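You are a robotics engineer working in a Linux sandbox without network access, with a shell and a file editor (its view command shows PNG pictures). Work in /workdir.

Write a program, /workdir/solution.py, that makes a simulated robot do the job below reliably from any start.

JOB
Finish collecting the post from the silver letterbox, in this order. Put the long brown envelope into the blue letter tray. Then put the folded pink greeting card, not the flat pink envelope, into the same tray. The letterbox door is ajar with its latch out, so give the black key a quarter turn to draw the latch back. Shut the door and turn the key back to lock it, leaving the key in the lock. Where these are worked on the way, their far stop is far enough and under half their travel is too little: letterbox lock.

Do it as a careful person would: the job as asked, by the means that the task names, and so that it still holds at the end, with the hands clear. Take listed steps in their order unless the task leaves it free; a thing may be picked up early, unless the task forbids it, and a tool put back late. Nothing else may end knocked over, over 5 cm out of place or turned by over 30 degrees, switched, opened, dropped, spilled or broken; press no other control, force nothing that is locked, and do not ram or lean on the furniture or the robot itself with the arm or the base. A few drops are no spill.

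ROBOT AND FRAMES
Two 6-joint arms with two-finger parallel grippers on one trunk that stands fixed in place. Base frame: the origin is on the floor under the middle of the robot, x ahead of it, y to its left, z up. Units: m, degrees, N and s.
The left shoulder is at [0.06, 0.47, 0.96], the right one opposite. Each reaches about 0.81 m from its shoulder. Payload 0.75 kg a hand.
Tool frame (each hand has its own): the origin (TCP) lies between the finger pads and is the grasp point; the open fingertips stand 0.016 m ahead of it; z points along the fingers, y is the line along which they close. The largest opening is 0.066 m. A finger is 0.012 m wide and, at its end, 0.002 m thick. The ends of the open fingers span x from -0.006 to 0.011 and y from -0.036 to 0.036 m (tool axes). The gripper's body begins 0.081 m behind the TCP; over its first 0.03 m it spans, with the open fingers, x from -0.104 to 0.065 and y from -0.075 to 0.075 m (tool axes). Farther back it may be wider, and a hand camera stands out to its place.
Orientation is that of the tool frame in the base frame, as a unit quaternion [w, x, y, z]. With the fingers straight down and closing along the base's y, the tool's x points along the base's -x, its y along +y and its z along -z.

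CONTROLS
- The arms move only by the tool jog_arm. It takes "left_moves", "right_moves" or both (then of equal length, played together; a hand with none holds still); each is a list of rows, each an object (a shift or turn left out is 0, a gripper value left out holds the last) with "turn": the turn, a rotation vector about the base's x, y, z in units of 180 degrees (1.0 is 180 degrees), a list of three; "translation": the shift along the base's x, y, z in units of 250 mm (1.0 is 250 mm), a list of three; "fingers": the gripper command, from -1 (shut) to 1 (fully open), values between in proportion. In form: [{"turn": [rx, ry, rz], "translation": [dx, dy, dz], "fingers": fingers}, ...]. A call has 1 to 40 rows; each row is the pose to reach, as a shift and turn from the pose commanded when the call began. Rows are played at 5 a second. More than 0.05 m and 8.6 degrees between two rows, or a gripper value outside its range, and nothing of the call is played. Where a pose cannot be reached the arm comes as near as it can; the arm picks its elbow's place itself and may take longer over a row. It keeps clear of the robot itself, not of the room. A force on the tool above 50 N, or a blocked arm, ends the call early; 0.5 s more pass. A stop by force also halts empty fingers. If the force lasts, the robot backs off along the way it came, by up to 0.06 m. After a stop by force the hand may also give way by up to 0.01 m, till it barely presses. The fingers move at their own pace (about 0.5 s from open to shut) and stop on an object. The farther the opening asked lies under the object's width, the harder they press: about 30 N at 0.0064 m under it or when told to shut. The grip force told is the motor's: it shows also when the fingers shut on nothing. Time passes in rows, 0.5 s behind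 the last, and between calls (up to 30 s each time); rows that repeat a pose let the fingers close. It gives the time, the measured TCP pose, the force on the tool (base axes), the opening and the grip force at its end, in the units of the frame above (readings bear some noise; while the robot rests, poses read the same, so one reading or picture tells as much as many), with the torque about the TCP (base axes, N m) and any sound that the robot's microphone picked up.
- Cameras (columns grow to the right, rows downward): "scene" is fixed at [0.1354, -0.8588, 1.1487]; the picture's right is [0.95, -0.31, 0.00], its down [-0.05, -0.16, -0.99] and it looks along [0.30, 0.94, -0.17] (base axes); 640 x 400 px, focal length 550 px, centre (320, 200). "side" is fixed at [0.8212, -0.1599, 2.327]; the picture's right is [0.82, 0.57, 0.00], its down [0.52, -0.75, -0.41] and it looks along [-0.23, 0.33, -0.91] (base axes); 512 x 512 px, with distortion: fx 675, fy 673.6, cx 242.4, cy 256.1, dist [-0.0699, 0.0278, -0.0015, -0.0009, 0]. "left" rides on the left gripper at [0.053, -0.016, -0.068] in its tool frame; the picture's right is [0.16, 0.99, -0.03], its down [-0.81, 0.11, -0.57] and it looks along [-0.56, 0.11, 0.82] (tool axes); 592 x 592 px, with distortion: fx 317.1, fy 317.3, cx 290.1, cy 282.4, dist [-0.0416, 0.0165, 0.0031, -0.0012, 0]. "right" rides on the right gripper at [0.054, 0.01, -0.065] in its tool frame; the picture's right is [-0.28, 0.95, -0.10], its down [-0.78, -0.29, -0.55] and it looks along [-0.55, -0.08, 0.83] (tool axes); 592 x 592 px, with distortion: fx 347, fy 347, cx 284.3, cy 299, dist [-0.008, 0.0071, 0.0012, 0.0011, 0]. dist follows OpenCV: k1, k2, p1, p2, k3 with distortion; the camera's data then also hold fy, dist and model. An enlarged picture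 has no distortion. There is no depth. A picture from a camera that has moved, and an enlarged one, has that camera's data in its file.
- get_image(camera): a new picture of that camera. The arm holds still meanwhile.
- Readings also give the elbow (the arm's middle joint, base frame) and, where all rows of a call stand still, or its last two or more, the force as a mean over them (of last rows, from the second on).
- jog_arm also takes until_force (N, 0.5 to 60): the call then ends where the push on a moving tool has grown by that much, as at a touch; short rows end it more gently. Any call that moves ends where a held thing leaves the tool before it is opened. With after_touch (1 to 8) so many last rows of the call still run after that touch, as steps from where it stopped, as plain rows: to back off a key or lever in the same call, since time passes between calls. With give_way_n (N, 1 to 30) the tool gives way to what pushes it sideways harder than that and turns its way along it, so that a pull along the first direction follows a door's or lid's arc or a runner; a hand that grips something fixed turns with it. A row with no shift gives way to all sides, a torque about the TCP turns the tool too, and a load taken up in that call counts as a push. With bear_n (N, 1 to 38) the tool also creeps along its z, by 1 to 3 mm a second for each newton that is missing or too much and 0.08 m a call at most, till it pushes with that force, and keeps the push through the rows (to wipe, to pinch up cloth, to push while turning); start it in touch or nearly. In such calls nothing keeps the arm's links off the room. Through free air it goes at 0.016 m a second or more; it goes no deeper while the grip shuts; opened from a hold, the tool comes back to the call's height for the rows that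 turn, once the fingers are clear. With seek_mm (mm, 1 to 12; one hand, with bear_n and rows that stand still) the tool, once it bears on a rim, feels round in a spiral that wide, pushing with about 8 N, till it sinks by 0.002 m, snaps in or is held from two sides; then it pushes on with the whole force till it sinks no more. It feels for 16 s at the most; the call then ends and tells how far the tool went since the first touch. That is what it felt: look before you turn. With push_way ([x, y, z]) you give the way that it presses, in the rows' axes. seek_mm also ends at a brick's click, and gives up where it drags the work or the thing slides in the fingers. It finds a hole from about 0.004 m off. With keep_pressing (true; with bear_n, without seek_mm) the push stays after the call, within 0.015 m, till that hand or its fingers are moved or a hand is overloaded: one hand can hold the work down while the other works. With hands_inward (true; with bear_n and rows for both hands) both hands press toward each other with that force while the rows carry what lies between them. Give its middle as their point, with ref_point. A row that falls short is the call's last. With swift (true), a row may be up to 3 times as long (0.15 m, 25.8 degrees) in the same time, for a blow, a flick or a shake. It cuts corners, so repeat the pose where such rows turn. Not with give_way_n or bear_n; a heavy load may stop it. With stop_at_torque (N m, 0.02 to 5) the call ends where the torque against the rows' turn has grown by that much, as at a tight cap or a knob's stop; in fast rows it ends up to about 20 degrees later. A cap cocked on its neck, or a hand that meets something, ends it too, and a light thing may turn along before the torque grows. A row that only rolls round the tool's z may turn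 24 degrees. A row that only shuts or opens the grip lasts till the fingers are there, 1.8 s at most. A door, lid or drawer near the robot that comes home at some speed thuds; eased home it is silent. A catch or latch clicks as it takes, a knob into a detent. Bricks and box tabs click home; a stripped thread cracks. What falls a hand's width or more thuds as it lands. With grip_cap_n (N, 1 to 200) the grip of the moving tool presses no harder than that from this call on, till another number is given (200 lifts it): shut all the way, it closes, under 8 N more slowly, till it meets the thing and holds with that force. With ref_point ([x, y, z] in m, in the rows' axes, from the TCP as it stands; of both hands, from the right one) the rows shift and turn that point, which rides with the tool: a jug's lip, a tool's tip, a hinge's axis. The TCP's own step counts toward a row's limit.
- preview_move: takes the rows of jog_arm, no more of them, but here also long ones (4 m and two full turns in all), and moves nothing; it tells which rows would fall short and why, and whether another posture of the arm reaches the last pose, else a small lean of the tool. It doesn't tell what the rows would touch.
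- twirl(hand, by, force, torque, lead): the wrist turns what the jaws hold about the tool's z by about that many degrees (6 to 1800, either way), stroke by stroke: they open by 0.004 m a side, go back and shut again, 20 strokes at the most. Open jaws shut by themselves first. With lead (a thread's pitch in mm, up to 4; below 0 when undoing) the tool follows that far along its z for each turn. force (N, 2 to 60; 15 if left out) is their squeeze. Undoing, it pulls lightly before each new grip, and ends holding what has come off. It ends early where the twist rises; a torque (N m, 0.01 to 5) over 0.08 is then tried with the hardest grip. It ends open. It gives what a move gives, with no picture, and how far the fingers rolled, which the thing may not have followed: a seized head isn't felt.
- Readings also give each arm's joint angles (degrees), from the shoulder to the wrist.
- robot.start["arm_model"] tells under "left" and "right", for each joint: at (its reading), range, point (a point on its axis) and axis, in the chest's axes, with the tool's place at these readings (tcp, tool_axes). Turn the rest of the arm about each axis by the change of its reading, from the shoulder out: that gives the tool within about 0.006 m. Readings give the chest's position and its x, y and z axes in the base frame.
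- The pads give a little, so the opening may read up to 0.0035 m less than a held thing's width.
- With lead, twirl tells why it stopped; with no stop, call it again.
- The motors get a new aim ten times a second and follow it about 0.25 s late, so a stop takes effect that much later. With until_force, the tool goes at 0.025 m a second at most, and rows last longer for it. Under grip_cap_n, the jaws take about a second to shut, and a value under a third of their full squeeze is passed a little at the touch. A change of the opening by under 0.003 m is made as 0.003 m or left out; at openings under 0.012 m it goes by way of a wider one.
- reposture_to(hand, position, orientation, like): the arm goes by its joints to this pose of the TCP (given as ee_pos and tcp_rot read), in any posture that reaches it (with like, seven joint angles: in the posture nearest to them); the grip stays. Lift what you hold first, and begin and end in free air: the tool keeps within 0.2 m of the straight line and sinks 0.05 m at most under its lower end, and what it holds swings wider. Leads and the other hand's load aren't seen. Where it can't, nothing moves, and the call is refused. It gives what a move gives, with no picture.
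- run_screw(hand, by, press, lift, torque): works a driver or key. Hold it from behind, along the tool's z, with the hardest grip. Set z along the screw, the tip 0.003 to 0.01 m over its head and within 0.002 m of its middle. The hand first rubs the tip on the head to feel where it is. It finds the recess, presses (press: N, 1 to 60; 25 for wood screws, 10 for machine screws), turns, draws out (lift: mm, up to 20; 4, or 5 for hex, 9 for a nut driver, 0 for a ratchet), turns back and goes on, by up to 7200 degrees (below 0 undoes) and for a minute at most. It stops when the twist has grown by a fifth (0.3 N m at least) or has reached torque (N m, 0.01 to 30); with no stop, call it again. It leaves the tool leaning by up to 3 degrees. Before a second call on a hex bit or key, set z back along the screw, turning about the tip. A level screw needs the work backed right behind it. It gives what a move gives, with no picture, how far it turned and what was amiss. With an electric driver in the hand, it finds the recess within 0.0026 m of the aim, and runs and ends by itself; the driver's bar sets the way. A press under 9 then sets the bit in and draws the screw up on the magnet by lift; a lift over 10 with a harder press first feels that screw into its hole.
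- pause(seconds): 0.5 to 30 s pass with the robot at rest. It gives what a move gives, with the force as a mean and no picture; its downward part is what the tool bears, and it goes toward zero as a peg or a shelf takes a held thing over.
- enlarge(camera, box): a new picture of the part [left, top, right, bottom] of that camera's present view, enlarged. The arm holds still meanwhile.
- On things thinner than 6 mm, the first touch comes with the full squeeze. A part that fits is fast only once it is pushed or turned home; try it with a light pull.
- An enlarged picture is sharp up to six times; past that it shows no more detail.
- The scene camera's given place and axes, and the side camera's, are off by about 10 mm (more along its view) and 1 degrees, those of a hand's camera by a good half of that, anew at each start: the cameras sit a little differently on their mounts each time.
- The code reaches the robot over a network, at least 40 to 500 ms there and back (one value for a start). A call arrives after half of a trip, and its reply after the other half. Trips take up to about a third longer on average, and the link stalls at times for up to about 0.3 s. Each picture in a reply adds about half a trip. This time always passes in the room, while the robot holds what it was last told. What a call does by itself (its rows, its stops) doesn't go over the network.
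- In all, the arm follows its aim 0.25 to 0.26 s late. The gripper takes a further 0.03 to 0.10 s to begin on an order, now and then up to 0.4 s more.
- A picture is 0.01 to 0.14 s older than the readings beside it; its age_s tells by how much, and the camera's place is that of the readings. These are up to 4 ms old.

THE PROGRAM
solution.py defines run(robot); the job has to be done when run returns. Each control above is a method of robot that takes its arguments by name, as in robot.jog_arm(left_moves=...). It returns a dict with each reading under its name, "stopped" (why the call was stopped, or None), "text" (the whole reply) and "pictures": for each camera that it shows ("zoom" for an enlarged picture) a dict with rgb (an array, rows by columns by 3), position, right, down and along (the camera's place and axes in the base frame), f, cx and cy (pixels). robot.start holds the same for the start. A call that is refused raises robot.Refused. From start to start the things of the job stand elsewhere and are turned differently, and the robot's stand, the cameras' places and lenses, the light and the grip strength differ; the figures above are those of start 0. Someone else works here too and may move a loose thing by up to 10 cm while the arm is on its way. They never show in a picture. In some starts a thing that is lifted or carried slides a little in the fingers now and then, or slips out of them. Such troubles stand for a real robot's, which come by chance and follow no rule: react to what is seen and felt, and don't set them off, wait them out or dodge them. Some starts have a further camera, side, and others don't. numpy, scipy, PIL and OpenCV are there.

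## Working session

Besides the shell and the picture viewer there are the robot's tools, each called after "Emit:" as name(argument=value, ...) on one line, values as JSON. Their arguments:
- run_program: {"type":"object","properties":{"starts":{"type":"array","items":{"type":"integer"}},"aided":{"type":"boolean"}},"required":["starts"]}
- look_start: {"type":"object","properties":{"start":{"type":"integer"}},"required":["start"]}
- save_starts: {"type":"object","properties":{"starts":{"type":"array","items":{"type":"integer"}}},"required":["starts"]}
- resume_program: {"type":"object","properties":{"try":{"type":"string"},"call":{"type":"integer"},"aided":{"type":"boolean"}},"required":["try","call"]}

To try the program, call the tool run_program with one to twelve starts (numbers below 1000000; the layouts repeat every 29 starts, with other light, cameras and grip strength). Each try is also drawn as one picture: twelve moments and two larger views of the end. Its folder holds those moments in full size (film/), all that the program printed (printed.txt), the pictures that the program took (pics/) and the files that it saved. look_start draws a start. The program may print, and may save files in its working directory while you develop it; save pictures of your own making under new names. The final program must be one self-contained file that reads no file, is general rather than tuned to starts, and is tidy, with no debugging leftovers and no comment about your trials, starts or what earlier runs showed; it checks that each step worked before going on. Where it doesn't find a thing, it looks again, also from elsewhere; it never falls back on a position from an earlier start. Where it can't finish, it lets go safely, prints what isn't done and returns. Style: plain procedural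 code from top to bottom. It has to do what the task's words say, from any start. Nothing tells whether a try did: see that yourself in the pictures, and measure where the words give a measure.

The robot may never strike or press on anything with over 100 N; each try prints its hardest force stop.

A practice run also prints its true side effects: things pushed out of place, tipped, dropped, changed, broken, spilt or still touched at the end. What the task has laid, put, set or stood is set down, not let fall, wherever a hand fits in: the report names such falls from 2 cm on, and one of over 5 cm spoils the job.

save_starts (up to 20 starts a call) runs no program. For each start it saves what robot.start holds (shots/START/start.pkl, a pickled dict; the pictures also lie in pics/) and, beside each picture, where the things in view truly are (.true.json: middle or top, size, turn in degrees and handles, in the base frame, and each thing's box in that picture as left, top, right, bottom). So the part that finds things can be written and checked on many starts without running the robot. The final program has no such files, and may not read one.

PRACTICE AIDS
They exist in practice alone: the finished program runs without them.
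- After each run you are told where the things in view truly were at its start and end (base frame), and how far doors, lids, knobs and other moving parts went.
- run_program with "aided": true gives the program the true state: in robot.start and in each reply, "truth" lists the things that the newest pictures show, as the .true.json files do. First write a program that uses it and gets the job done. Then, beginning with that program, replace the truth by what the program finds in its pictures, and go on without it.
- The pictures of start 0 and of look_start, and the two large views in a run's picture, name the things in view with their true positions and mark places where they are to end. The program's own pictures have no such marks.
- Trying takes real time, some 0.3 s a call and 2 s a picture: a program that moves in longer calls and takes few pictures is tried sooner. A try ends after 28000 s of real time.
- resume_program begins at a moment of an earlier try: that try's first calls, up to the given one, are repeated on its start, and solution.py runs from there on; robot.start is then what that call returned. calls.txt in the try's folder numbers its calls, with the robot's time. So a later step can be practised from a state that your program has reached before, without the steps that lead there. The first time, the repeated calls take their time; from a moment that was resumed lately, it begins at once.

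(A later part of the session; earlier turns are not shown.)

```bash
cd /workdir && cat src/p5_plan.py
```

```text
# ---------------------------------------------------------------- planning

# Balls (x, y, z, radius) that cover the wrist and the gripper's body, in the tool frame.
GRIPPER_BALLS = np.array(
    [(0, 0, -0.2, 0.036), (0, 0, -0.16, 0.034), (0, 0, -0.118, 0.038), (-0.083, 0, -0.103, 0.032),
     (0.05, 0, -0.074, 0.022), (-0.004, 0.036, -0.06, 0.024), (-0.004, -0.036, -0.06, 0.024)]
    + [(x, y, -0.09, 0.016) for x in (-0.021, 0.021) for y in (-0.063, 0.063)])
FOREARM_BALLS = np.array([(0, 0, z, 0.032) for z in np.linspace(0, 0.25, 6)])
FINGER_BALLS = np.array([(0.002, y, z, radius)
                         for y in (-0.024, 0.024) for z, radius in ((0.011, 0.006), (-0.02, 0.014))])
TIP_BALL = (0, 0, 0, 0.035)
JOINT_COMFORT = np.array([15, 12, 28, 25, 18, 20])
RELAY_COST, PUSH_COST, IMPOSSIBLE = 3.0, 1.5, 100.0
SLIDE = 0.035  # a bent sheet slides on about this far as it is let go
KEY_READY = 0.04  # from this far back the hand has its last look at the key
KEY_PLAY = 17  # the key turns this far before the lock follows
CROSS_LEANS = np.array([(0, 0), (0, 4), (0, -4), (3, 0), (3, 3), (3, -3), (6, 6), (10, 10)])  # see key_pose

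# The key's twist, where its bow is to lie from the TCP and, once felt, how far it pries the fingers.
key = {"twist": 0, "aside": 0.0, "ahead": 0.01}


def combinations(*choices):
    """For each range of choices, its value in every combination of them."""
    return np.transpose(list(itertools.product(*choices)))


def block(pose, low, high):
    return pose @ shift(*np.add(low, high) / 2), np.subtract(high, low) / 2


def obstacles(hand, door=None, without=()):
    """Blocks that the arm has to keep clear of, but for the things named."""
    size = scene["scale"]
    blocks = {"robot": [block(np.eye(4), (-0.24, -0.6, 0.775), (0.18, 0.6, 0.833)),
                        block(np.eye(4), (-0.26, -0.07, 0.8), (-0.12, 0.07, 1.6)),
                        block(shift(*SHOULDER[hand]), (-0.075, -0.075, -0.13), (0.075, 0.075, 0.03)),
                        block(shift(*SHOULDER[OTHER[hand]]), (-0.15, -0.1, -0.13), (0.3, 0.1, 0.55))],
              "desk": [block(shift(z=scene["desk"]), (-2, -2, -1), (2, 2, 0))]}
    if "box" in scene:
        blocks["box"] = [block(scene["box"], -size * BOX_HALF, size * BOX_HALF),
                         block(scene["door"] if door is None else door, *size * DOOR_EXTENT)]
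        blocks["wall"] = [block(scene["box"], (0.25, -2, -1), (1, 2, 2))]
    for name in SHAPES.keys() & scene.keys():
        parts = parts_of(name) if name == "tray" else [np.vstack(parts_of(name))]
        blocks[name] = [block(scene[name], part.min(axis=0), part.max(axis=0)) for part in parts]
    return [each for name, group in blocks.items() if name not in without for each in group]


def gaps(poses, balls, blocks):
    """For each pose, the least distance between the balls that it carries and the blocks."""
    points = balls[:, :3] @ np.swapaxes(poses[..., :3, :3], -1, -2) + poses[..., None, :3, 3]
    least = np.full(poses.shape[:-2], 1.0)
    for pose, half in blocks:
        beyond = np.abs(apply(inverse(pose), points)) - half
        distance = np.linalg.norm(np.maximum(beyond, 0), axis=-1) + np.minimum(beyond.max(axis=-1), 0)
        least = np.minimum(least, (distance - balls[:, 3]).min(axis=-1))
    return least


def arm_gaps(hand, joints, blocks):
    _, forearm, tool = link_poses(hand, joints)
    return np.minimum(gaps(forearm, FOREARM_BALLS, blocks), gaps(tool, GRIPPER_BALLS, blocks))


def strain(margin, comfortable):
    """A cost that is nil for a comfortable margin and rises steeply once none is left."""
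    lack = np.maximum(0, 1 - margin / comfortable)
    return lack**2 + IMPOSSIBLE * lack * (lack > 1)


def rate(hand, poses, blocks, extra=0.0):
    """Costs and joint angles for sequences of tool poses; lack of room in or around the arm costs."""
    joints = np.array([joints_for(hand, poses, bend) for bend in (1, -1)])
    readings = joints - arms[hand]["offset"]
    margins = np.minimum(readings - JOINT_LOW, JOINT_HIGH - readings).min(axis=2)
    jumps = np.abs(np.diff(joints, axis=2)).max(axis=(2, 3), initial=0)
    costs = extra + strain(margins, JOINT_COMFORT).sum(axis=2) + strain(110 - jumps, 60)
    costs += strain(np.abs(joints[..., 4]).min(axis=2) - 8, 22)  # a straight wrist can't be steered
    costs += IMPOSSIBLE * (joints[..., 2].min(axis=2) < JOINT_LOW[2])  # beyond reach, whatever the offset
    able = joints[costs < IMPOSSIBLE]
    back_of_desk = [block(scene["box"], (0.03, -1, -1), (1, 1, 0.07))]
    room = arm_gaps(hand, able, blocks).min(axis=1)
    costs[costs < IMPOSSIBLE] += (3 * strain(room, 0.05) + 6 * strain(room, 0.018)
                                  + np.clip(0.5 - arm_gaps(hand, able, back_of_desk).min(axis=1) / 0.12, 0, 1))
    return costs.min(axis=0), joints[costs.argmin(axis=0), range(len(poses))]


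def route(hand, goal, load, without):
    """The shortest way to a posture that stays high and clear; load is balls in the hand."""
    start, routes, detours = arms[hand]["joints"], [], []
    for part, shoulder, elbow in itertools.product((0, 0.3), (0, -12, -25, -40, -60), (0, -20, -45, 20)):
        vias = np.array([[1 - part, part], [part, 1 - part]]) @ [start, goal] + [0, shoulder, elbow, 0, 0, 0]
        routes.append([start, *np.clip(vias, JOINT_LOW, JOINT_HIGH), goal])
        detours.append(np.hypot(shoulder, elbow) * (1 - part) / 150)
    routes = np.array(routes)
    joints = np.concatenate([np.linspace(routes[:, i], routes[:, i + 1], 15, axis=1) for i in range(3)], axis=1)
    tools, costs = tool_pose(hand, joints), np.array(detours)
    balls = np.array([TIP_BALL, *load])
    low_air = [block(shift(z=scene["desk"]), (-2, -2, -1), (2, 2, 0.2))]
    for blocks, weight in ((obstacles(hand, without=without), 10), (low_air, 0.3)):
        gap = np.minimum(arm_gaps(hand, joints, blocks), gaps(tools, balls, blocks))
        lack = np.maximum(0, 1 - gap / 0.08) ** 2
        costs += weight * (lack.max(axis=1) + lack.mean(axis=1))
    return routes[costs.argmin(), 1:]


def travel(robot, hand, goal, load=(), without=(), opening=None):
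    """Go to a posture, planning anew if the arm halts on the way. Returns whether it arrived."""
    for _ in range(3):
        if follow(robot, hand, route(hand, goal, load, without), 0.02 if len(load) else 0.035, opening):
            return True
        if arms[hand]["slipped"]:
            break
    return False


def viewpoint(view, points, posture, load=(), without=(), eye=None):
    """A posture near the given one from which a hand, screened as in its view, sees the points."""
    hand = view["camera"]
    blocks = obstacles(hand, without=without)
    free = cv2.distanceTransform(np.pad(np.uint8(~view["screened"]), 1), cv2.DIST_L2, 3)
    best, chance = posture, np.random.default_rng(0)
    for spread in (30, 30, 20, 10, 5):
        joints = np.clip([best, *chance.normal(best, spread, (800, 6))], JOINT_LOW + 5, JOINT_HIGH - 5)
        tools = tool_pose(hand, joints)
        back = view["tool"] @ inverse(tools)
        pixels = project(view, points @ np.swapaxes(back[:, :3, :3], 1, 2) + back[:, None, :3, 3])
        room = np.minimum(arm_gaps(hand, joints, blocks), gaps(tools, np.array([TIP_BALL, *load]), blocks))
        in_view = np.minimum(sample(free, pixels) / 35, 1).mean(axis=1)
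        costs = np.linalg.norm(joints - posture, axis=1) / 200 - 3 * in_view
        costs += strain(room - 0.02, 0.04) + strain(np.sign(posture[4]) * joints[:, 4] - 12, 15)
        costs += strain(wrist_radius(joints) - 0.14, 0.06)
        if eye is not None:
            costs += np.linalg.norm((tools @ mounts[hand])[:, :3, 3] - eye, axis=1) ** 2 / 0.02
        best = joints[costs.argmin()]
    return best


def pinch(yaw, pitch, roll):
    """Tool pose that has the pads at the origin."""
    return pointing(yaw, pitch, roll) @ shift(*-PADS)


def sheet_size(name):
    sizes = {"envelope": (ENVELOPE_LENGTH, ENVELOPE_WIDTH), "card": (CARD_HEIGHT, CARD_WIDTH),
             "fallen card": (CARD_WIDTH, CARD_HEIGHT)}
    return scene["scale"] * np.array(sizes[name])


# A grip consists of the tool poses, in the thing's frame, for looking, getting ready, pinching and
# lifting; the held edge in the tool frame (x runs along the sheet, z is up once it lies); and a cost.

def edge_grips(name):
    """Ways to take the envelope by an end that juts out, or the fallen card by its raised edge."""
    length, width = sheet_size(name)
    if name == "envelope":
        edges, tilts = turn(Z, [-90, 90]) @ shift(-length / 2), [4]
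    else:
        edges, tilts = [shift(-length / 2) @ turn(Y, -2 * CARD_SPREAD) @ shift(length) @ turn(Z, 180)], [4, 20, 35]
    for edge, tilt, yaw, roll in itertools.product(edges, tilts, range(-120, 121, 15), (-90, 90)):
        hold = edge @ shift(0.014, (0.016 - width / 2) * np.clip(yaw / 75, -1, 1)) @ turn(Z, yaw)
        grasp = hold @ pinch(0, tilt, roll)
        poses = [hold @ pinch(0, 32, roll) @ shift(z=-0.1), grasp @ shift(z=-0.045), grasp,
                 shift(z=0.07) @ grasp @ shift(z=-0.02)]
        yield poses, inverse(hold @ pinch(0, 0, roll)) @ edge, (yaw / 90) ** 2 + (tilt / 25) ** 2


def card_grips():
    """Ways to take the card by the free upper corner of one leaf."""
    length, width = sheet_size("card")
    fold = shift(-width * np.cos(np.radians(CARD_SPREAD)) / 2, 0, length)
    for side, lean, tilt, roll in itertools.product((-1, 1), range(-25, 76, 25), range(-30, 31, 15), (-90, 90)):
        upper, lower = (fold @ turn(Z, leaf * CARD_SPREAD) @ shift(width / 2) @ turn(Z, 90 * side) @ turn(Y, 90)
                        for leaf in (side, -side))
        hold = upper @ shift(0.025, side * (0.024 - width / 2)) @ turn(Z, side * lean)
        grasp = hold @ pinch(0, tilt, roll)
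        poses = [shift(z=0.03) @ grasp @ shift(z=-0.11), grasp @ shift(z=-0.055), grasp, shift(z=0.1) @ grasp]
        yield poses, inverse(hold @ pinch(0, 0, roll)) @ lower, (lean / 90) ** 2 + 0.4 * (lean < 0) + abs(tilt) / 15


def grips_for(name):
    """The poses, held edges and costs of all grips on a thing, as three arrays."""
    grips = card_grips() if name == "card" else edge_grips(name)
    return [np.array(column) for column in zip(*grips)]


def load_balls(name, sheet):
    """Balls that cover a held thing, in the tool frame."""
    length, width = sheet_size(name)
    points = [(x * length, y * width, 0) for x in np.linspace(0, 1, 7) for y in (-0.5, 0, 0.5)]
    return np.c_[apply(sheet, points), np.full(len(points), 0.01)]


def rate_grips(hand, name, poses, extra):
    blocks = obstacles(hand, without=(name,))
    room = gaps(poses[:, 2], FINGER_BALLS, blocks)
    return rate(hand, poses, blocks, extra + strain(room, 0.01))


def plan_laying(hand, name, grip):
    """The best way to lay a held thing in the tray, far edge first."""
    length, width = sheet_size(name)
    sheet = grips_for(name)[1][grip]
    x, y, yaw, bend, back = combinations(
        np.linspace(-0.06, 0.06, 5), np.linspace(-0.04, 0.04, 5), range(0, 360, 15), (0, 0.5, 1), (0, 0.1, 0.17))
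    places = shift(x, y, 0.004) @ turn(Z, yaw)
    reach = np.abs(places[:, :2, 3]) + np.abs(places[:, :2, :2]) @ [length / 2, width / 2]
    room = (scene["scale"] * np.array([TRAY_LENGTH, TRAY_WIDTH]) / 2 - reach).min(axis=1) - 0.01
    places, bend, back, room = (each[room > 0] for each in (places, bend, back, room))
    far = scene["tray"] @ places @ shift(length / 2)
    off_centre = np.linalg.norm((places @ shift(SLIDE))[:, :2, 3], axis=1)
    hanging = shift(-back, 0, 0.12) @ turn(Y, 40 + 20 * np.sign(back)) @ shift(-length)
    lying = shift((0.1 * bend - 0.94) * length, 0, 0.012 + (0.19 + 0.1 * bend) * length) @ turn(Y, 36 + 34 * bend)
    if name == "fallen card":  # it doesn't bend between its fold and its edge
        lying = turn(Y, 34 + 24 * bend) @ shift(-length)
    poses = np.stack([far @ hanging, far @ turn(Y, 40) @ shift(-length), far @ lying], axis=1) @ inverse(sheet)
    around = obstacles(hand, without=(name, "tray", "desk"))
    descent = np.linspace(poses[:, 0], poses[:, 1], 7, axis=1)
    extra = 2 * strain(room, 0.04) + (off_centre / 0.11) ** 2 + (bend - 0.4) ** 2 + 3 * back
    extra += 4 * strain(gaps(descent, load_balls(name, sheet), around).min(axis=1), 0.04)
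    blocks = obstacles(hand, without=(name,))
    extra += 15 * strain(gaps(poses[:, 2], FINGER_BALLS, blocks) + 0.015, 0.04)
    costs, joints = rate(hand, poses, blocks, extra)
    best = costs.argmin()
    rest = apply(far[best], [-length, 0, 0.025]) - (far @ lying)[best, :3, 3]
    return {"cost": costs[best], "poses": poses[best], "joints": joints[best], "rest": rest * (name == "envelope")}


def clutter(places):
    """For each place on the desk, 0 if a view has shown it to be bare, rising to 1 if none has."""
    disc = np.vstack([ring(radius, 10) for radius in np.linspace(0, 0.065, 14)])
    shares = []
    for view in survey:
        place_view(view)
        edges = cv2.morphologyEx(np.log(view["smooth"] + 15), cv2.MORPH_GRADIENT, np.ones((5, 5))).max(axis=2) > 0.15
        shares.append(sample(edges | view["blind"], project(view, places[:, None, :3, 3] + disc), 1.0).mean(axis=1))
    return np.minimum(np.min(shares, axis=0) / 0.04, 1)


def relay_places(name):
    """Where a thing can be set down again, with costs: the envelope on the letterbox, the card on the desk."""
    if name == "envelope":
        x, y, yaw = combinations((-0.018, -0.005), np.linspace(-0.06, 0.06, 5), range(0, 360, 15))
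        return scene["box"] @ shift(x, y, scene["scale"] * BOX_HALF[2]) @ turn(Z, yaw), 20 * np.abs(x)
    x, y, yaw = combinations((-0.32, -0.28, -0.24), np.linspace(-0.25, 0.25, 11), range(0, 360, 30))
    places = scene["box"] @ shift(*scene["scale"] * np.array([x, y, 0 * x - BOX_HALF[2]])) @ turn(Z, yaw)
    balls = np.array([(0, 0, height, 0.09) for height in (0.03, 0.1)])
    taken = gaps(places, balls, obstacles("left", without=(name, "desk"))) < 0
    return places, 4 * clutter(places) + IMPOSSIBLE * taken


def plan_relay(hand, name, grip):
    """The best way to set a held thing down where a hand can take it anew and bring it to the tray."""
    poses, _, costs = grips_for(name)
    places, risks = relay_places(name)
    setting, _ = rate_grips(hand, name, places[:, None] @ poses[grip], risks + 3 * costs[grip])
    near, plans = np.argsort(setting)[:90], []
    for taker in HANDS:
        taking, _ = rate_grips(taker, name, (places[near, None, None] @ poses).reshape(-1, 4, 4, 4),
                               np.tile(costs, len(near)))
        totals = setting[near, None] + taking.reshape(len(near), -1)
        total, onward = cheapest(totals.min(axis=0), lambda grip: plan_laying(taker, name, grip)["cost"], 12)
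        plans.append({"cost": RELAY_COST + total, "place": places[near[totals[:, onward].argmin()]]})
    return min(plans, key=lambda plan: plan["cost"])


def cheapest(costs, further_cost, most=20):
    """The least sum of a known cost and a further one that is slow to find, with its index."""
    best = (np.inf, 0)
    for index in np.argsort(costs)[:most]:
        if costs[index] > min(best[0] - 0.3, IMPOSSIBLE):
            break
        best = min(best, (costs[index] + further_cost(index), index))
    return best


def plan_picking(name):
    """The hand and grip that best take a thing and can then bring it to the tray."""
    poses, _, extra = grips_for(name)
    plans = []
    for plan_next, most in ((plan_laying, 12), (plan_relay, 2)):
        for hand in HANDS:
            costs, joints = rate_grips(hand, name, scene[name] @ poses, extra)
            total, grip = cheapest(costs, lambda grip: plan_next(hand, name, grip)["cost"], most)
            plans.append({"cost": total, "hand": hand, "grip": grip, "joints": joints[grip]})
        best = min(plans, key=lambda plan: plan["cost"])
        if best["cost"] < RELAY_COST + 1:
            break
    return best


def swung(door, degrees):
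    """The door's pose after it has been swung towards shut."""
    hinge = scene["scale"] * DOOR_HINGE
    return door @ shift(*hinge) @ turn(Z, degrees) @ shift(*-hinge)


def key_pose(door, twist, lean, back=0.0, lag=0.0):
    """Tool pose on the key's bow, which lags behind the hand's twist while it pries the fingers open.

    lean is along the bow and across it, each with the bow level and upright.
    """
    along, across = (level + np.clip((twist - lag) / 90, 0, 1) * (upright - level) for level, upright in lean)
    bow = door @ shift(*scene["scale"] * KEY_BOW) @ turn(X, twist - lag)
    return bow @ pointing(along, across, lag - 90) @ shift(key["aside"], 0, -key["ahead"] - back)


def best_of_hands(poses, door, extra):
    """The hand that best follows one of several sequences of poses, with the index of that one."""
    plans = []
    for hand in HANDS:
        costs, joints = rate(hand, poses, obstacles(hand, door), extra)
        plans.append({"cost": costs.min(), "hand": hand, "index": costs.argmin(), "joints": joints[costs.argmin()]})
    return min(plans, key=lambda plan: plan["cost"])


def plan_stroke(door, swing, twist, goal):
    """The best way to take the key as it stands, swing the door by it and turn it to or towards a goal.

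    Short of room, the hand leans, leads the key by its play or stops short. A lean across the level
    bow costs most, because it levers the letterbox round.
    """
    way, pry = np.sign(goal - twist), key.get("pry", 0)
    options = combinations((0, -6, 6, -12, 12, -20, 20), (0, -6, 6, -10, 10), range(len(CROSS_LEANS)),
                           (0, 12), (0, 20, 32, 45, 60, 75))
    worthwhile = (options[-1] == 0) | (abs(goal - twist) - options[-1] > KEY_PLAY + pry + 20)
    along, pivot, across, lead, short = options[:, worthwhile]
    lean, reach = np.array([(along, along + pivot), CROSS_LEANS[across].T]), goal - way * short
    twists = np.linspace(twist + way * lead, reach, 5)
    ready = key_pose(door, twists[0], lean, KEY_READY)
    poses = np.stack([shift(z=0.05) @ ready, ready, *key_pose(swung(door, swing), twists, lean)], axis=1)
    stiff = 1 + pry / 40
    flaws = stiff * along / 20, pivot / 7, lean[1, 0] / 2, lean[1, 1] / 4, lead / 12, stiff * short / 33
    plan = best_of_hands(poses, swung(door, swing), np.sum(np.square(flaws), axis=0))
    best = plan["index"]
    return dict(plan, swing=swing, lean=lean[..., best], lead=way * lead[best], reach=reach[best])


def plan_push(door, swing):
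    """The best way to swing the door by pushing it with the fingertips."""
    yaw, pitch, roll = combinations((-30, 0, 30), (10, 25, 40, 55), (-90, 0, 90, 180))
    grips = shift(*scene["scale"] * PUSH_SPOT) @ pinch(yaw, pitch, roll)
    way = np.array([door @ shift(-0.05, 0, 0.03), door @ shift(-0.03), swung(door, swing)])
    plan = best_of_hands(way @ grips[:, None], swung(door, swing), (yaw**2 + pitch**2) / 2000)
    return dict(plan, swing=swing, grip=grips[plan["index"]])
```

```bash
cd /workdir && python3 - <<'E'
import cv2,glob,numpy as np
def sheet(fs,out,cols=4,sz=380):
    T=[]
    for f in fs:
        im=cv2.resize(cv2.imread(f),(sz,sz)); cv2.putText(im,f.split('/')[-1][:-4],(4,18),0,0.6,(0,0,255),2); T.append(im)
    while len(T)%cols: T.append(0*T[0])
    cv2.imwrite(out,np.vstack([np.hstack(T[i:i+cols]) for i in range(0,len(T),cols)]))
d='runs/091_start6163/pics/'
sheet([d+x+'.png' for x in '000_left 004_left 008_left 048_left 085_left 097_left 078_right 080_side'.split()],'tmp/a.png')
F=[f for f in sorted(glob.glob('runs/091_start6155/pics/*.png'))]
print([f.split('/')[-1] for f in F])
sheet(F[-12:],'tmp/b.png')
E
sed -n '60,146p' runs/091_start6155/calls.txt | awk '{printf "%s:%s:%s ",$1,$2,substr($4,1,3)}'
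```

```text
['000_left.png', '000_right.png', '000_scene.png', '000_side.png', '004_left.png', '008_left.png', '013_right.png', '016_right.png', '017_scene.png', '018_side.png', '022_left.png', '025_left.png', '033_left.png', '039_left.png', '048_left.png', '052_left.png', '055_left.png', '064_left.png', '070_left.png', '078_left.png', '082_left.png', '087_left.png', '105_left.png', '109_left.png', '114_left.png', '129_left.png', '137_right.png', '142_right.png', '167_right.png', '170_right.png']
60:124.6:jog 61:125.7:pau 62:125.8:get 63:133.5:jog 64:134.6:pau 65:134.7:get 66:142.3:jog 67:143.9:jog 68:145.0:pau 69:145.1:get 70:146.6:jog 71:147.8:jog 72:148.6:jog 73:149.8:jog 74:151.7:jog 75:152.9:jog 76:154.1:jog 77:155.1:jog 78:156.1:jog 79:156.9:jog 80:157.9:jog 81:159.1:jog 82:161.1:jog 83:162.3:jog 84:163.4:pau 85:163.5:get 86:167.6:jog 87:168.7:pau 88:168.8:get 89:176.1:jog 90:177.5:jog 91:178.6:pau 92:178.7:get 93:180.2:jog 94:181.4:jog 95:182.2:jog 96:183.4:jog 97:186.2:jog 98:188.1:jog 99:189.3:jog 100:190.3:jog 101:191.3:jog 102:192.5:jog 103:194.5:jog 104:195.7:jog 105:196.8:pau 106:196.9:get 107:206.1:jog 108:214.9:jog 109:217.1:jog 110:225.8:jog 111:226.9:pau 112:227.0:get 113:233.7:jog 114:235.1:jog 115:236.2:pau 116:236.3:get 117:237.8:jog 118:239.0:jog 119:239.8:jog 120:240.6:jog 121:241.4:jog 122:242.2:jog 123:243.0:jog 124:243.8:jog 125:244.7:jog 126:245.8:jog 127:246.7:jog 128:248.0:jog 129:248.8:jog 130:249.8:jog 131:250.8:jog 132:251.8:jog 133:252.8:jog 134:254.5:jog 135:255.7:jog 136:257.7:jog 137:258.9:jog 138:260.0:pau 139:260.1:get 140:266.1:jog 141:267.2:pau 142:267.3:get 143:276.2:jog 144:278.3:jog 
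```

View /workdir/tmp/a.png

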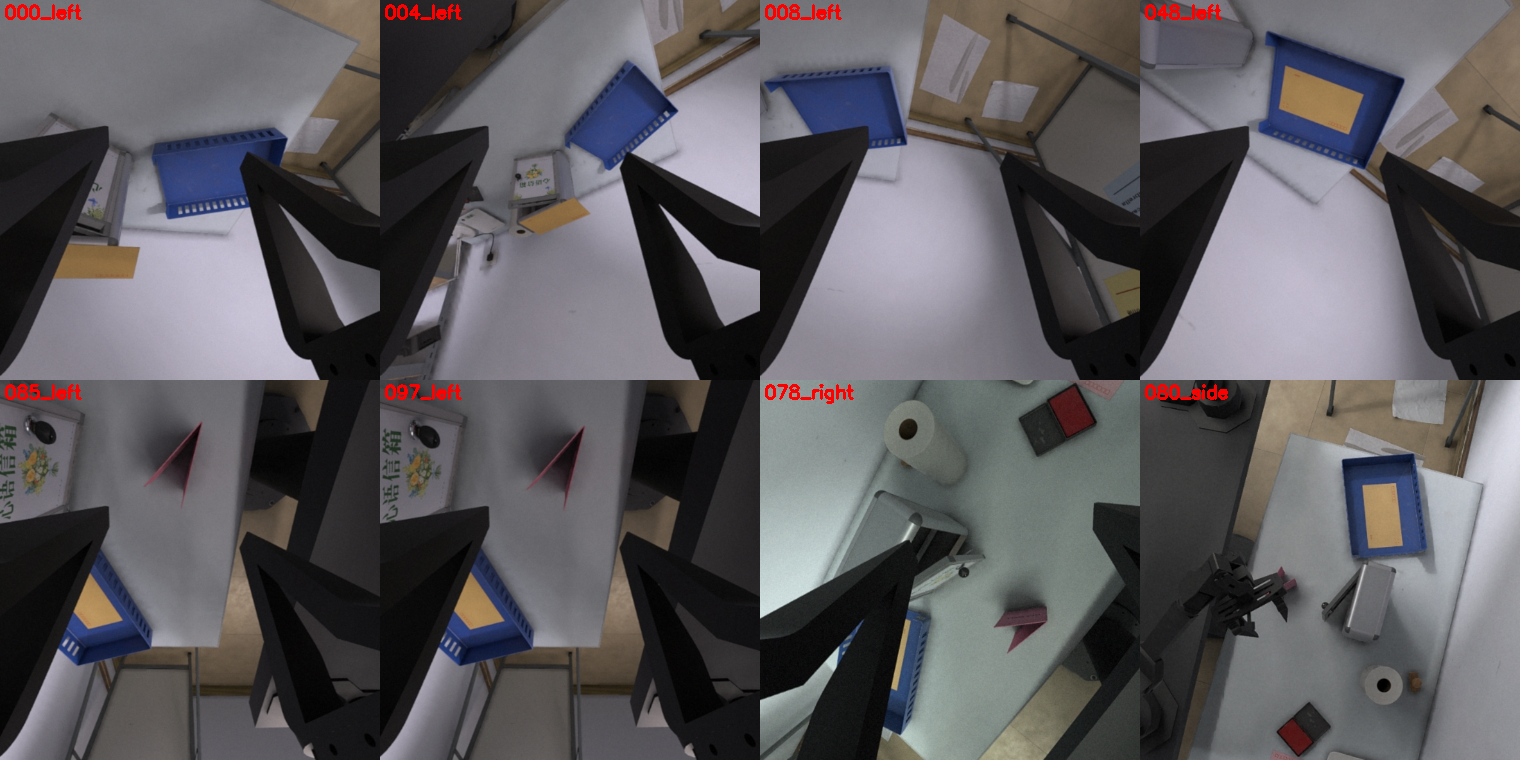

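View /workdir/tmp/b.png

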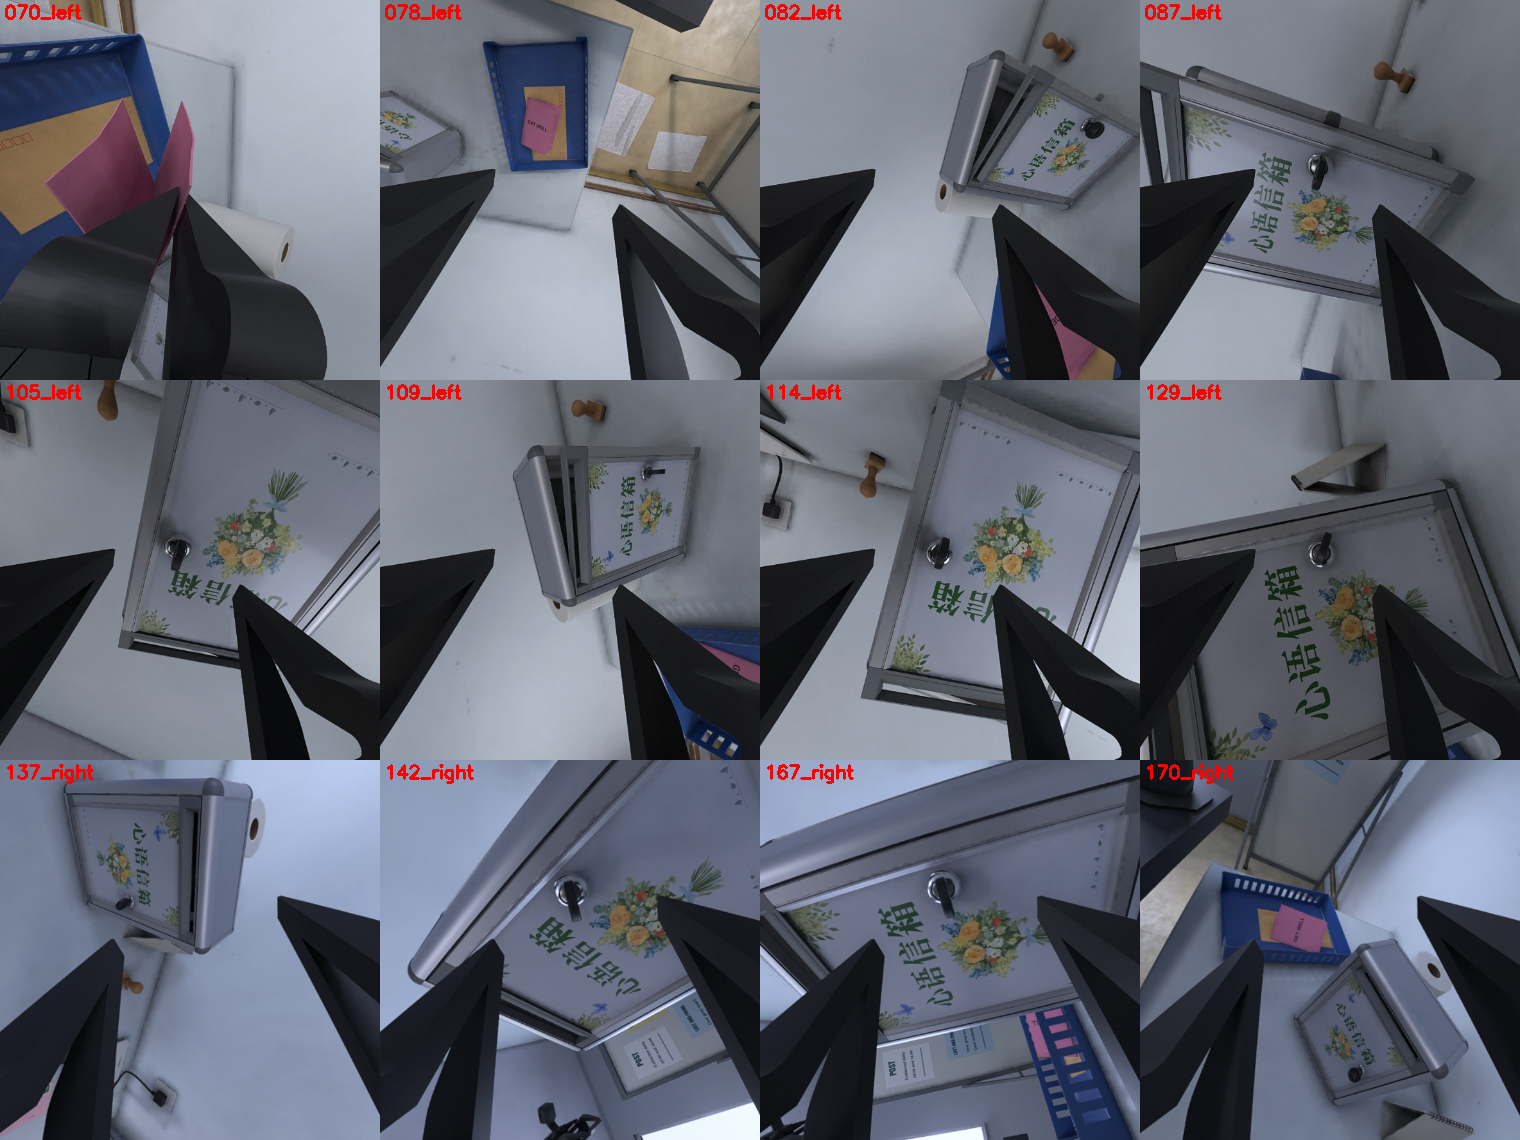

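```bash
cd /workdir && cat dev/x.py | head -80; cat > solution.py <<'E'
def run(robot):
    s=robot.start
    print({k:s[k] for k in s if k.startswith('left_') and 'elbow' not in k})
    robot.get_image(camera='scene')
    robot.get_image(camera='left')
E
```

```text
# ---- dev wrapper
import pickle,copy,traceback
LOG=[]; TRUE={}; CALL=[0]
np.set_printoptions(precision=0,suppress=True,linewidth=200)
def six(a,b):
    d=inverse(a)@b; return np.r_[d[:3,3]*1000,Rotation.from_matrix(d[:3,:3]).as_rotvec(degrees=True)].round().astype(int).tolist()
def note(*a):
    t=' '.join(str(x) for x in a).replace('np.float64',''); LOG.append({'kind':'note','text':t,'call':CALL[0]}); open('notes.txt','a').write('%d %s\n'%(CALL[0],t))
def state():
    g=lambda n,k='now':TRUE.get(n,{}).get(k)
    return 'L%s D%s'%(g('letterbox lock'),g('letterbox door'))+(' T%s'%g('letterbox','tilt') if g('letterbox','tilt') else '')
def koff():
    K=TRUE['letterbox lock']; k=TRUE['black key']; R=turn(Z,heading(K['axis']))[:3,:3]
    d=(np.array(k['centre'])-K['pivot'])@R*1000
    return d,k['tilt'],wrap(k['yaw']-heading(K['axis']),180)
def ks():
    if 'black key' not in TRUE: return ''
    d,t,y=koff(); return '%.0f,%.0f t%s'%(d[0],d[2],t)
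class Spy:
    def __init__(s,r): s.r=r; s.start=r.start; s.Refused=r.Refused; s.log('start',{},r.start)
    def log(s,n,k,r):
        T={t['name']:t for t in r.get('truth',[])}; TRUE.update(T)
        LOG.append({'kind':n,'call':CALL[0],'args':k if n!='jog_arm' else {a:len(b) for a,b in k.items() if isinstance(b,list)},'truth':T,'scene':copy.deepcopy(scene),'mounts':dict(mounts),'casts':dict(casts),'key':dict(key),'belief':copy.deepcopy(belief),'arms':copy.deepcopy(arms),
          'reply':{a:b for a,b in r.items() if a not in('pictures','truth')},'pictures':{c:{a:b for a,b in p.items() if a!='rgb'} for c,p in r.get('pictures',{}).items()}})
        if r.get('stopped'): note('STOP',r['stopped'])
        if 'heard' in r.get('text',''): note([l for l in r['text'].split('\n') if 'heard' in l][0])
    def __getattr__(s,n):
        def f(**k):
            try: r=getattr(s.r,n)(**k)
            except s.Refused as e: note('REFUSED',n,e); raise
            CALL[0]+=1; s.log(n,k,r); return r
        return f
_run=run
def run(robot):
    try: _run(Spy(robot))
    except Exception: note(traceback.format_exc()); print(traceback.format_exc()[-600:])
    pickle.dump(LOG,open('log.pkl','wb'))
```

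Emit:
resume_program(try="091_start6155", call=97)

```text
start 6155: the program ran to its end; ended at 187 s after 2 calls; force stops 0; side effects: key is still touched; picture: runs/093_start6155/film.png
truly, at the start (base frame, m): brown envelope middle [0.617, 0.094, 0.929], turned -85.0 degrees; in tray middle [0.424, 0.383, 0.69], turned -68.0 degrees; greeting card middle [0.399, -0.038, 0.728], turned -110.0 degrees; letterbox lock middle [0.521, 0.008, 0.792], turned to 0.0 degrees (shut 0.0, open 90.0); letterbox door middle [0.536, 0.068, 0.787], turned to 25.0 degrees (shut 0.0, open 112.0); black key middle [0.51, 0.019, 0.791], turned -20.0 degrees; letterbox middle [0.611, 0.068, 0.795], turned -85.0 degrees
truly, at the end (base frame, m): brown envelope middle [0.464, 0.4, 0.664], turned 20.0 degrees; in tray middle [0.424, 0.383, 0.69], turned -68.0 degrees; greeting card middle [0.468, 0.38, 0.691], turned 93.0 degrees; letterbox lock middle [0.581, 0.016, 0.784], turned to 90.0 degrees (shut 0.0, open 90.0); letterbox door middle [0.569, 0.069, 0.787], turned to -0.0 degrees (shut 0.0, open 112.0); black key middle [0.566, 0.014, 0.791], turned 9.0 degrees; letterbox middle [0.609, 0.073, 0.795], turned -84.0 degrees; desk calendar middle [0.787, -0.032, 0.719], turned 171.0 degrees; kitchen roll middle [0.725, 0.227, 0.766], turned -5.0 degrees; rubber stamp middle [0.762, -0.162, 0.696], turned -34.0 degrees; ink pad middle [0.631, -0.307, 0.667], turned -107.0 degrees
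truly, parts that move: letterbox lock turns from 0 (shut) to 90 (open) degrees: 0 at the start, 0 to 90 on the way, 90 at the end; letterbox door turns from 0 (shut) to 112 (open) degrees: 25 at the start, -0 to 25 on the way, -0 at the end; cabinet door turns from 0 (shut) to 115 (open) degrees: 0 at the start, 0 to 0 on the way, 0 at the end
{'left_ee_pos': [0.5497, 0.0215, 0.7924], 'left_tcp_rot': [0.505, -0.102, 0.856, 0.032], 'left_contact_force': [-16.7, 24.3, 9.5], 'left_wrist_torque': [-0.16, -0.03, -0.48], 'left_grip_width': 0.0042, 'left_grip_force': 27.8, 'left_joint angles': [56.5, 69.2, 0.0, 44.6, 111.0, -59.4, -75.0]}
```

Emit:
resume_program(try="091_start6155", call=99)

```text
start 6155: the program ran to its end; ended at 190 s after 2 calls; force stops 0; side effects: key is still touched; picture: runs/094_start6155/film.png
truly, at the start (base frame, m): brown envelope middle [0.617, 0.094, 0.929], turned -85.0 degrees; in tray middle [0.424, 0.383, 0.69], turned -68.0 degrees; greeting card middle [0.399, -0.038, 0.728], turned -110.0 degrees; letterbox lock middle [0.521, 0.008, 0.792], turned to 0.0 degrees (shut 0.0, open 90.0); letterbox door middle [0.536, 0.068, 0.787], turned to 25.0 degrees (shut 0.0, open 112.0); black key middle [0.51, 0.019, 0.791], turned -20.0 degrees; letterbox middle [0.611, 0.068, 0.795], turned -85.0 degrees
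truly, at the end (base frame, m): brown envelope middle [0.464, 0.4, 0.664], turned 20.0 degrees; in tray middle [0.424, 0.383, 0.69], turned -68.0 degrees; greeting card middle [0.468, 0.38, 0.691], turned 93.0 degrees; letterbox lock middle [0.59, 0.02, 0.787], turned to 42.2 degrees (shut 0.0, open 90.0); letterbox door middle [0.561, 0.072, 0.787], turned to 0.0 degrees (shut 0.0, open 112.0); black key middle [0.575, 0.019, 0.792], turned 22.0 degrees; letterbox middle [0.598, 0.088, 0.795], turned -66.0 degrees; desk calendar middle [0.787, -0.032, 0.719], turned 171.0 degrees; kitchen roll middle [0.725, 0.227, 0.766], turned -5.0 degrees; rubber stamp middle [0.762, -0.162, 0.696], turned -34.0 degrees; ink pad middle [0.631, -0.307, 0.667], turned -107.0 degrees
truly, parts that move: letterbox lock turns from 0 (shut) to 90 (open) degrees: 0 at the start, 0 to 90 on the way, 42.2 at the end; letterbox door turns from 0 (shut) to 112 (open) degrees: 25 at the start, -0 to 25 on the way, 0 at the end
{'left_ee_pos': [0.5609, 0.0319, 0.7922], 'left_tcp_rot': [0.474, -0.461, 0.63, -0.407], 'left_contact_force': [1.4, -2.9, 5.3], 'left_wrist_torque': [0.32, 0.33, -0.17], 'left_grip_width': 0.0046, 'left_grip_force': 27.9, 'left_joint angles': [54.1, 64.8, 0.0, 66.5, 71.3, -51.6, 29.9]}
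```

Emit:
resume_program(try="091_start6155", call=101)

```text
start 6155: the program ran to its end; ended at 192 s after 2 calls; force stops 0; side effects: key is still touched; picture: runs/095_start6155/film.png
truly, at the start (base frame, m): brown envelope middle [0.617, 0.094, 0.929], turned -85.0 degrees; in tray middle [0.424, 0.383, 0.69], turned -68.0 degrees; greeting card middle [0.399, -0.038, 0.728], turned -110.0 degrees; letterbox lock middle [0.521, 0.008, 0.792], turned to 0.0 degrees (shut 0.0, open 90.0); letterbox door middle [0.536, 0.068, 0.787], turned to 25.0 degrees (shut 0.0, open 112.0); black key middle [0.51, 0.019, 0.791], turned -20.0 degrees; letterbox middle [0.611, 0.068, 0.795], turned -85.0 degrees
truly, at the end (base frame, m): brown envelope middle [0.464, 0.4, 0.664], turned 20.0 degrees; in tray middle [0.424, 0.383, 0.69], turned -68.0 degrees; greeting card middle [0.468, 0.38, 0.691], turned 93.0 degrees; letterbox lock middle [0.589, 0.019, 0.788], turned to 32.8 degrees (shut 0.0, open 90.0); letterbox door middle [0.551, 0.065, 0.787], turned to 0.2 degrees (shut 0.0, open 112.0); black key middle [0.574, 0.016, 0.791], turned 32.0 degrees; letterbox middle [0.585, 0.088, 0.795], turned -56.0 degrees; desk calendar middle [0.787, -0.032, 0.719], turned 171.0 degrees; kitchen roll middle [0.725, 0.227, 0.766], turned -5.0 degrees; rubber stamp middle [0.762, -0.162, 0.696], turned -34.0 degrees; ink pad middle [0.631, -0.307, 0.667], turned -107.0 degrees
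truly, parts that move: letterbox lock turns from 0 (shut) to 90 (open) degrees: 0 at the start, 0 to 90 on the way, 32.8 at the end; letterbox door turns from 0 (shut) to 112 (open) degrees: 25 at the start, -0 to 25 on the way, 0.2 at the end
{'left_ee_pos': [0.561, 0.0284, 0.7922], 'left_tcp_rot': [0.485, -0.425, 0.675, -0.359], 'left_contact_force': [-3.1, 3.7, -5.9], 'left_wrist_torque': [0.02, -0.06, 0.3], 'left_grip_width': 0.0042, 'left_grip_force': 27.8, 'left_joint angles': [54.1, 64.1, 0.0, 65.4, 75.7, -49.2, 17.6]}
```

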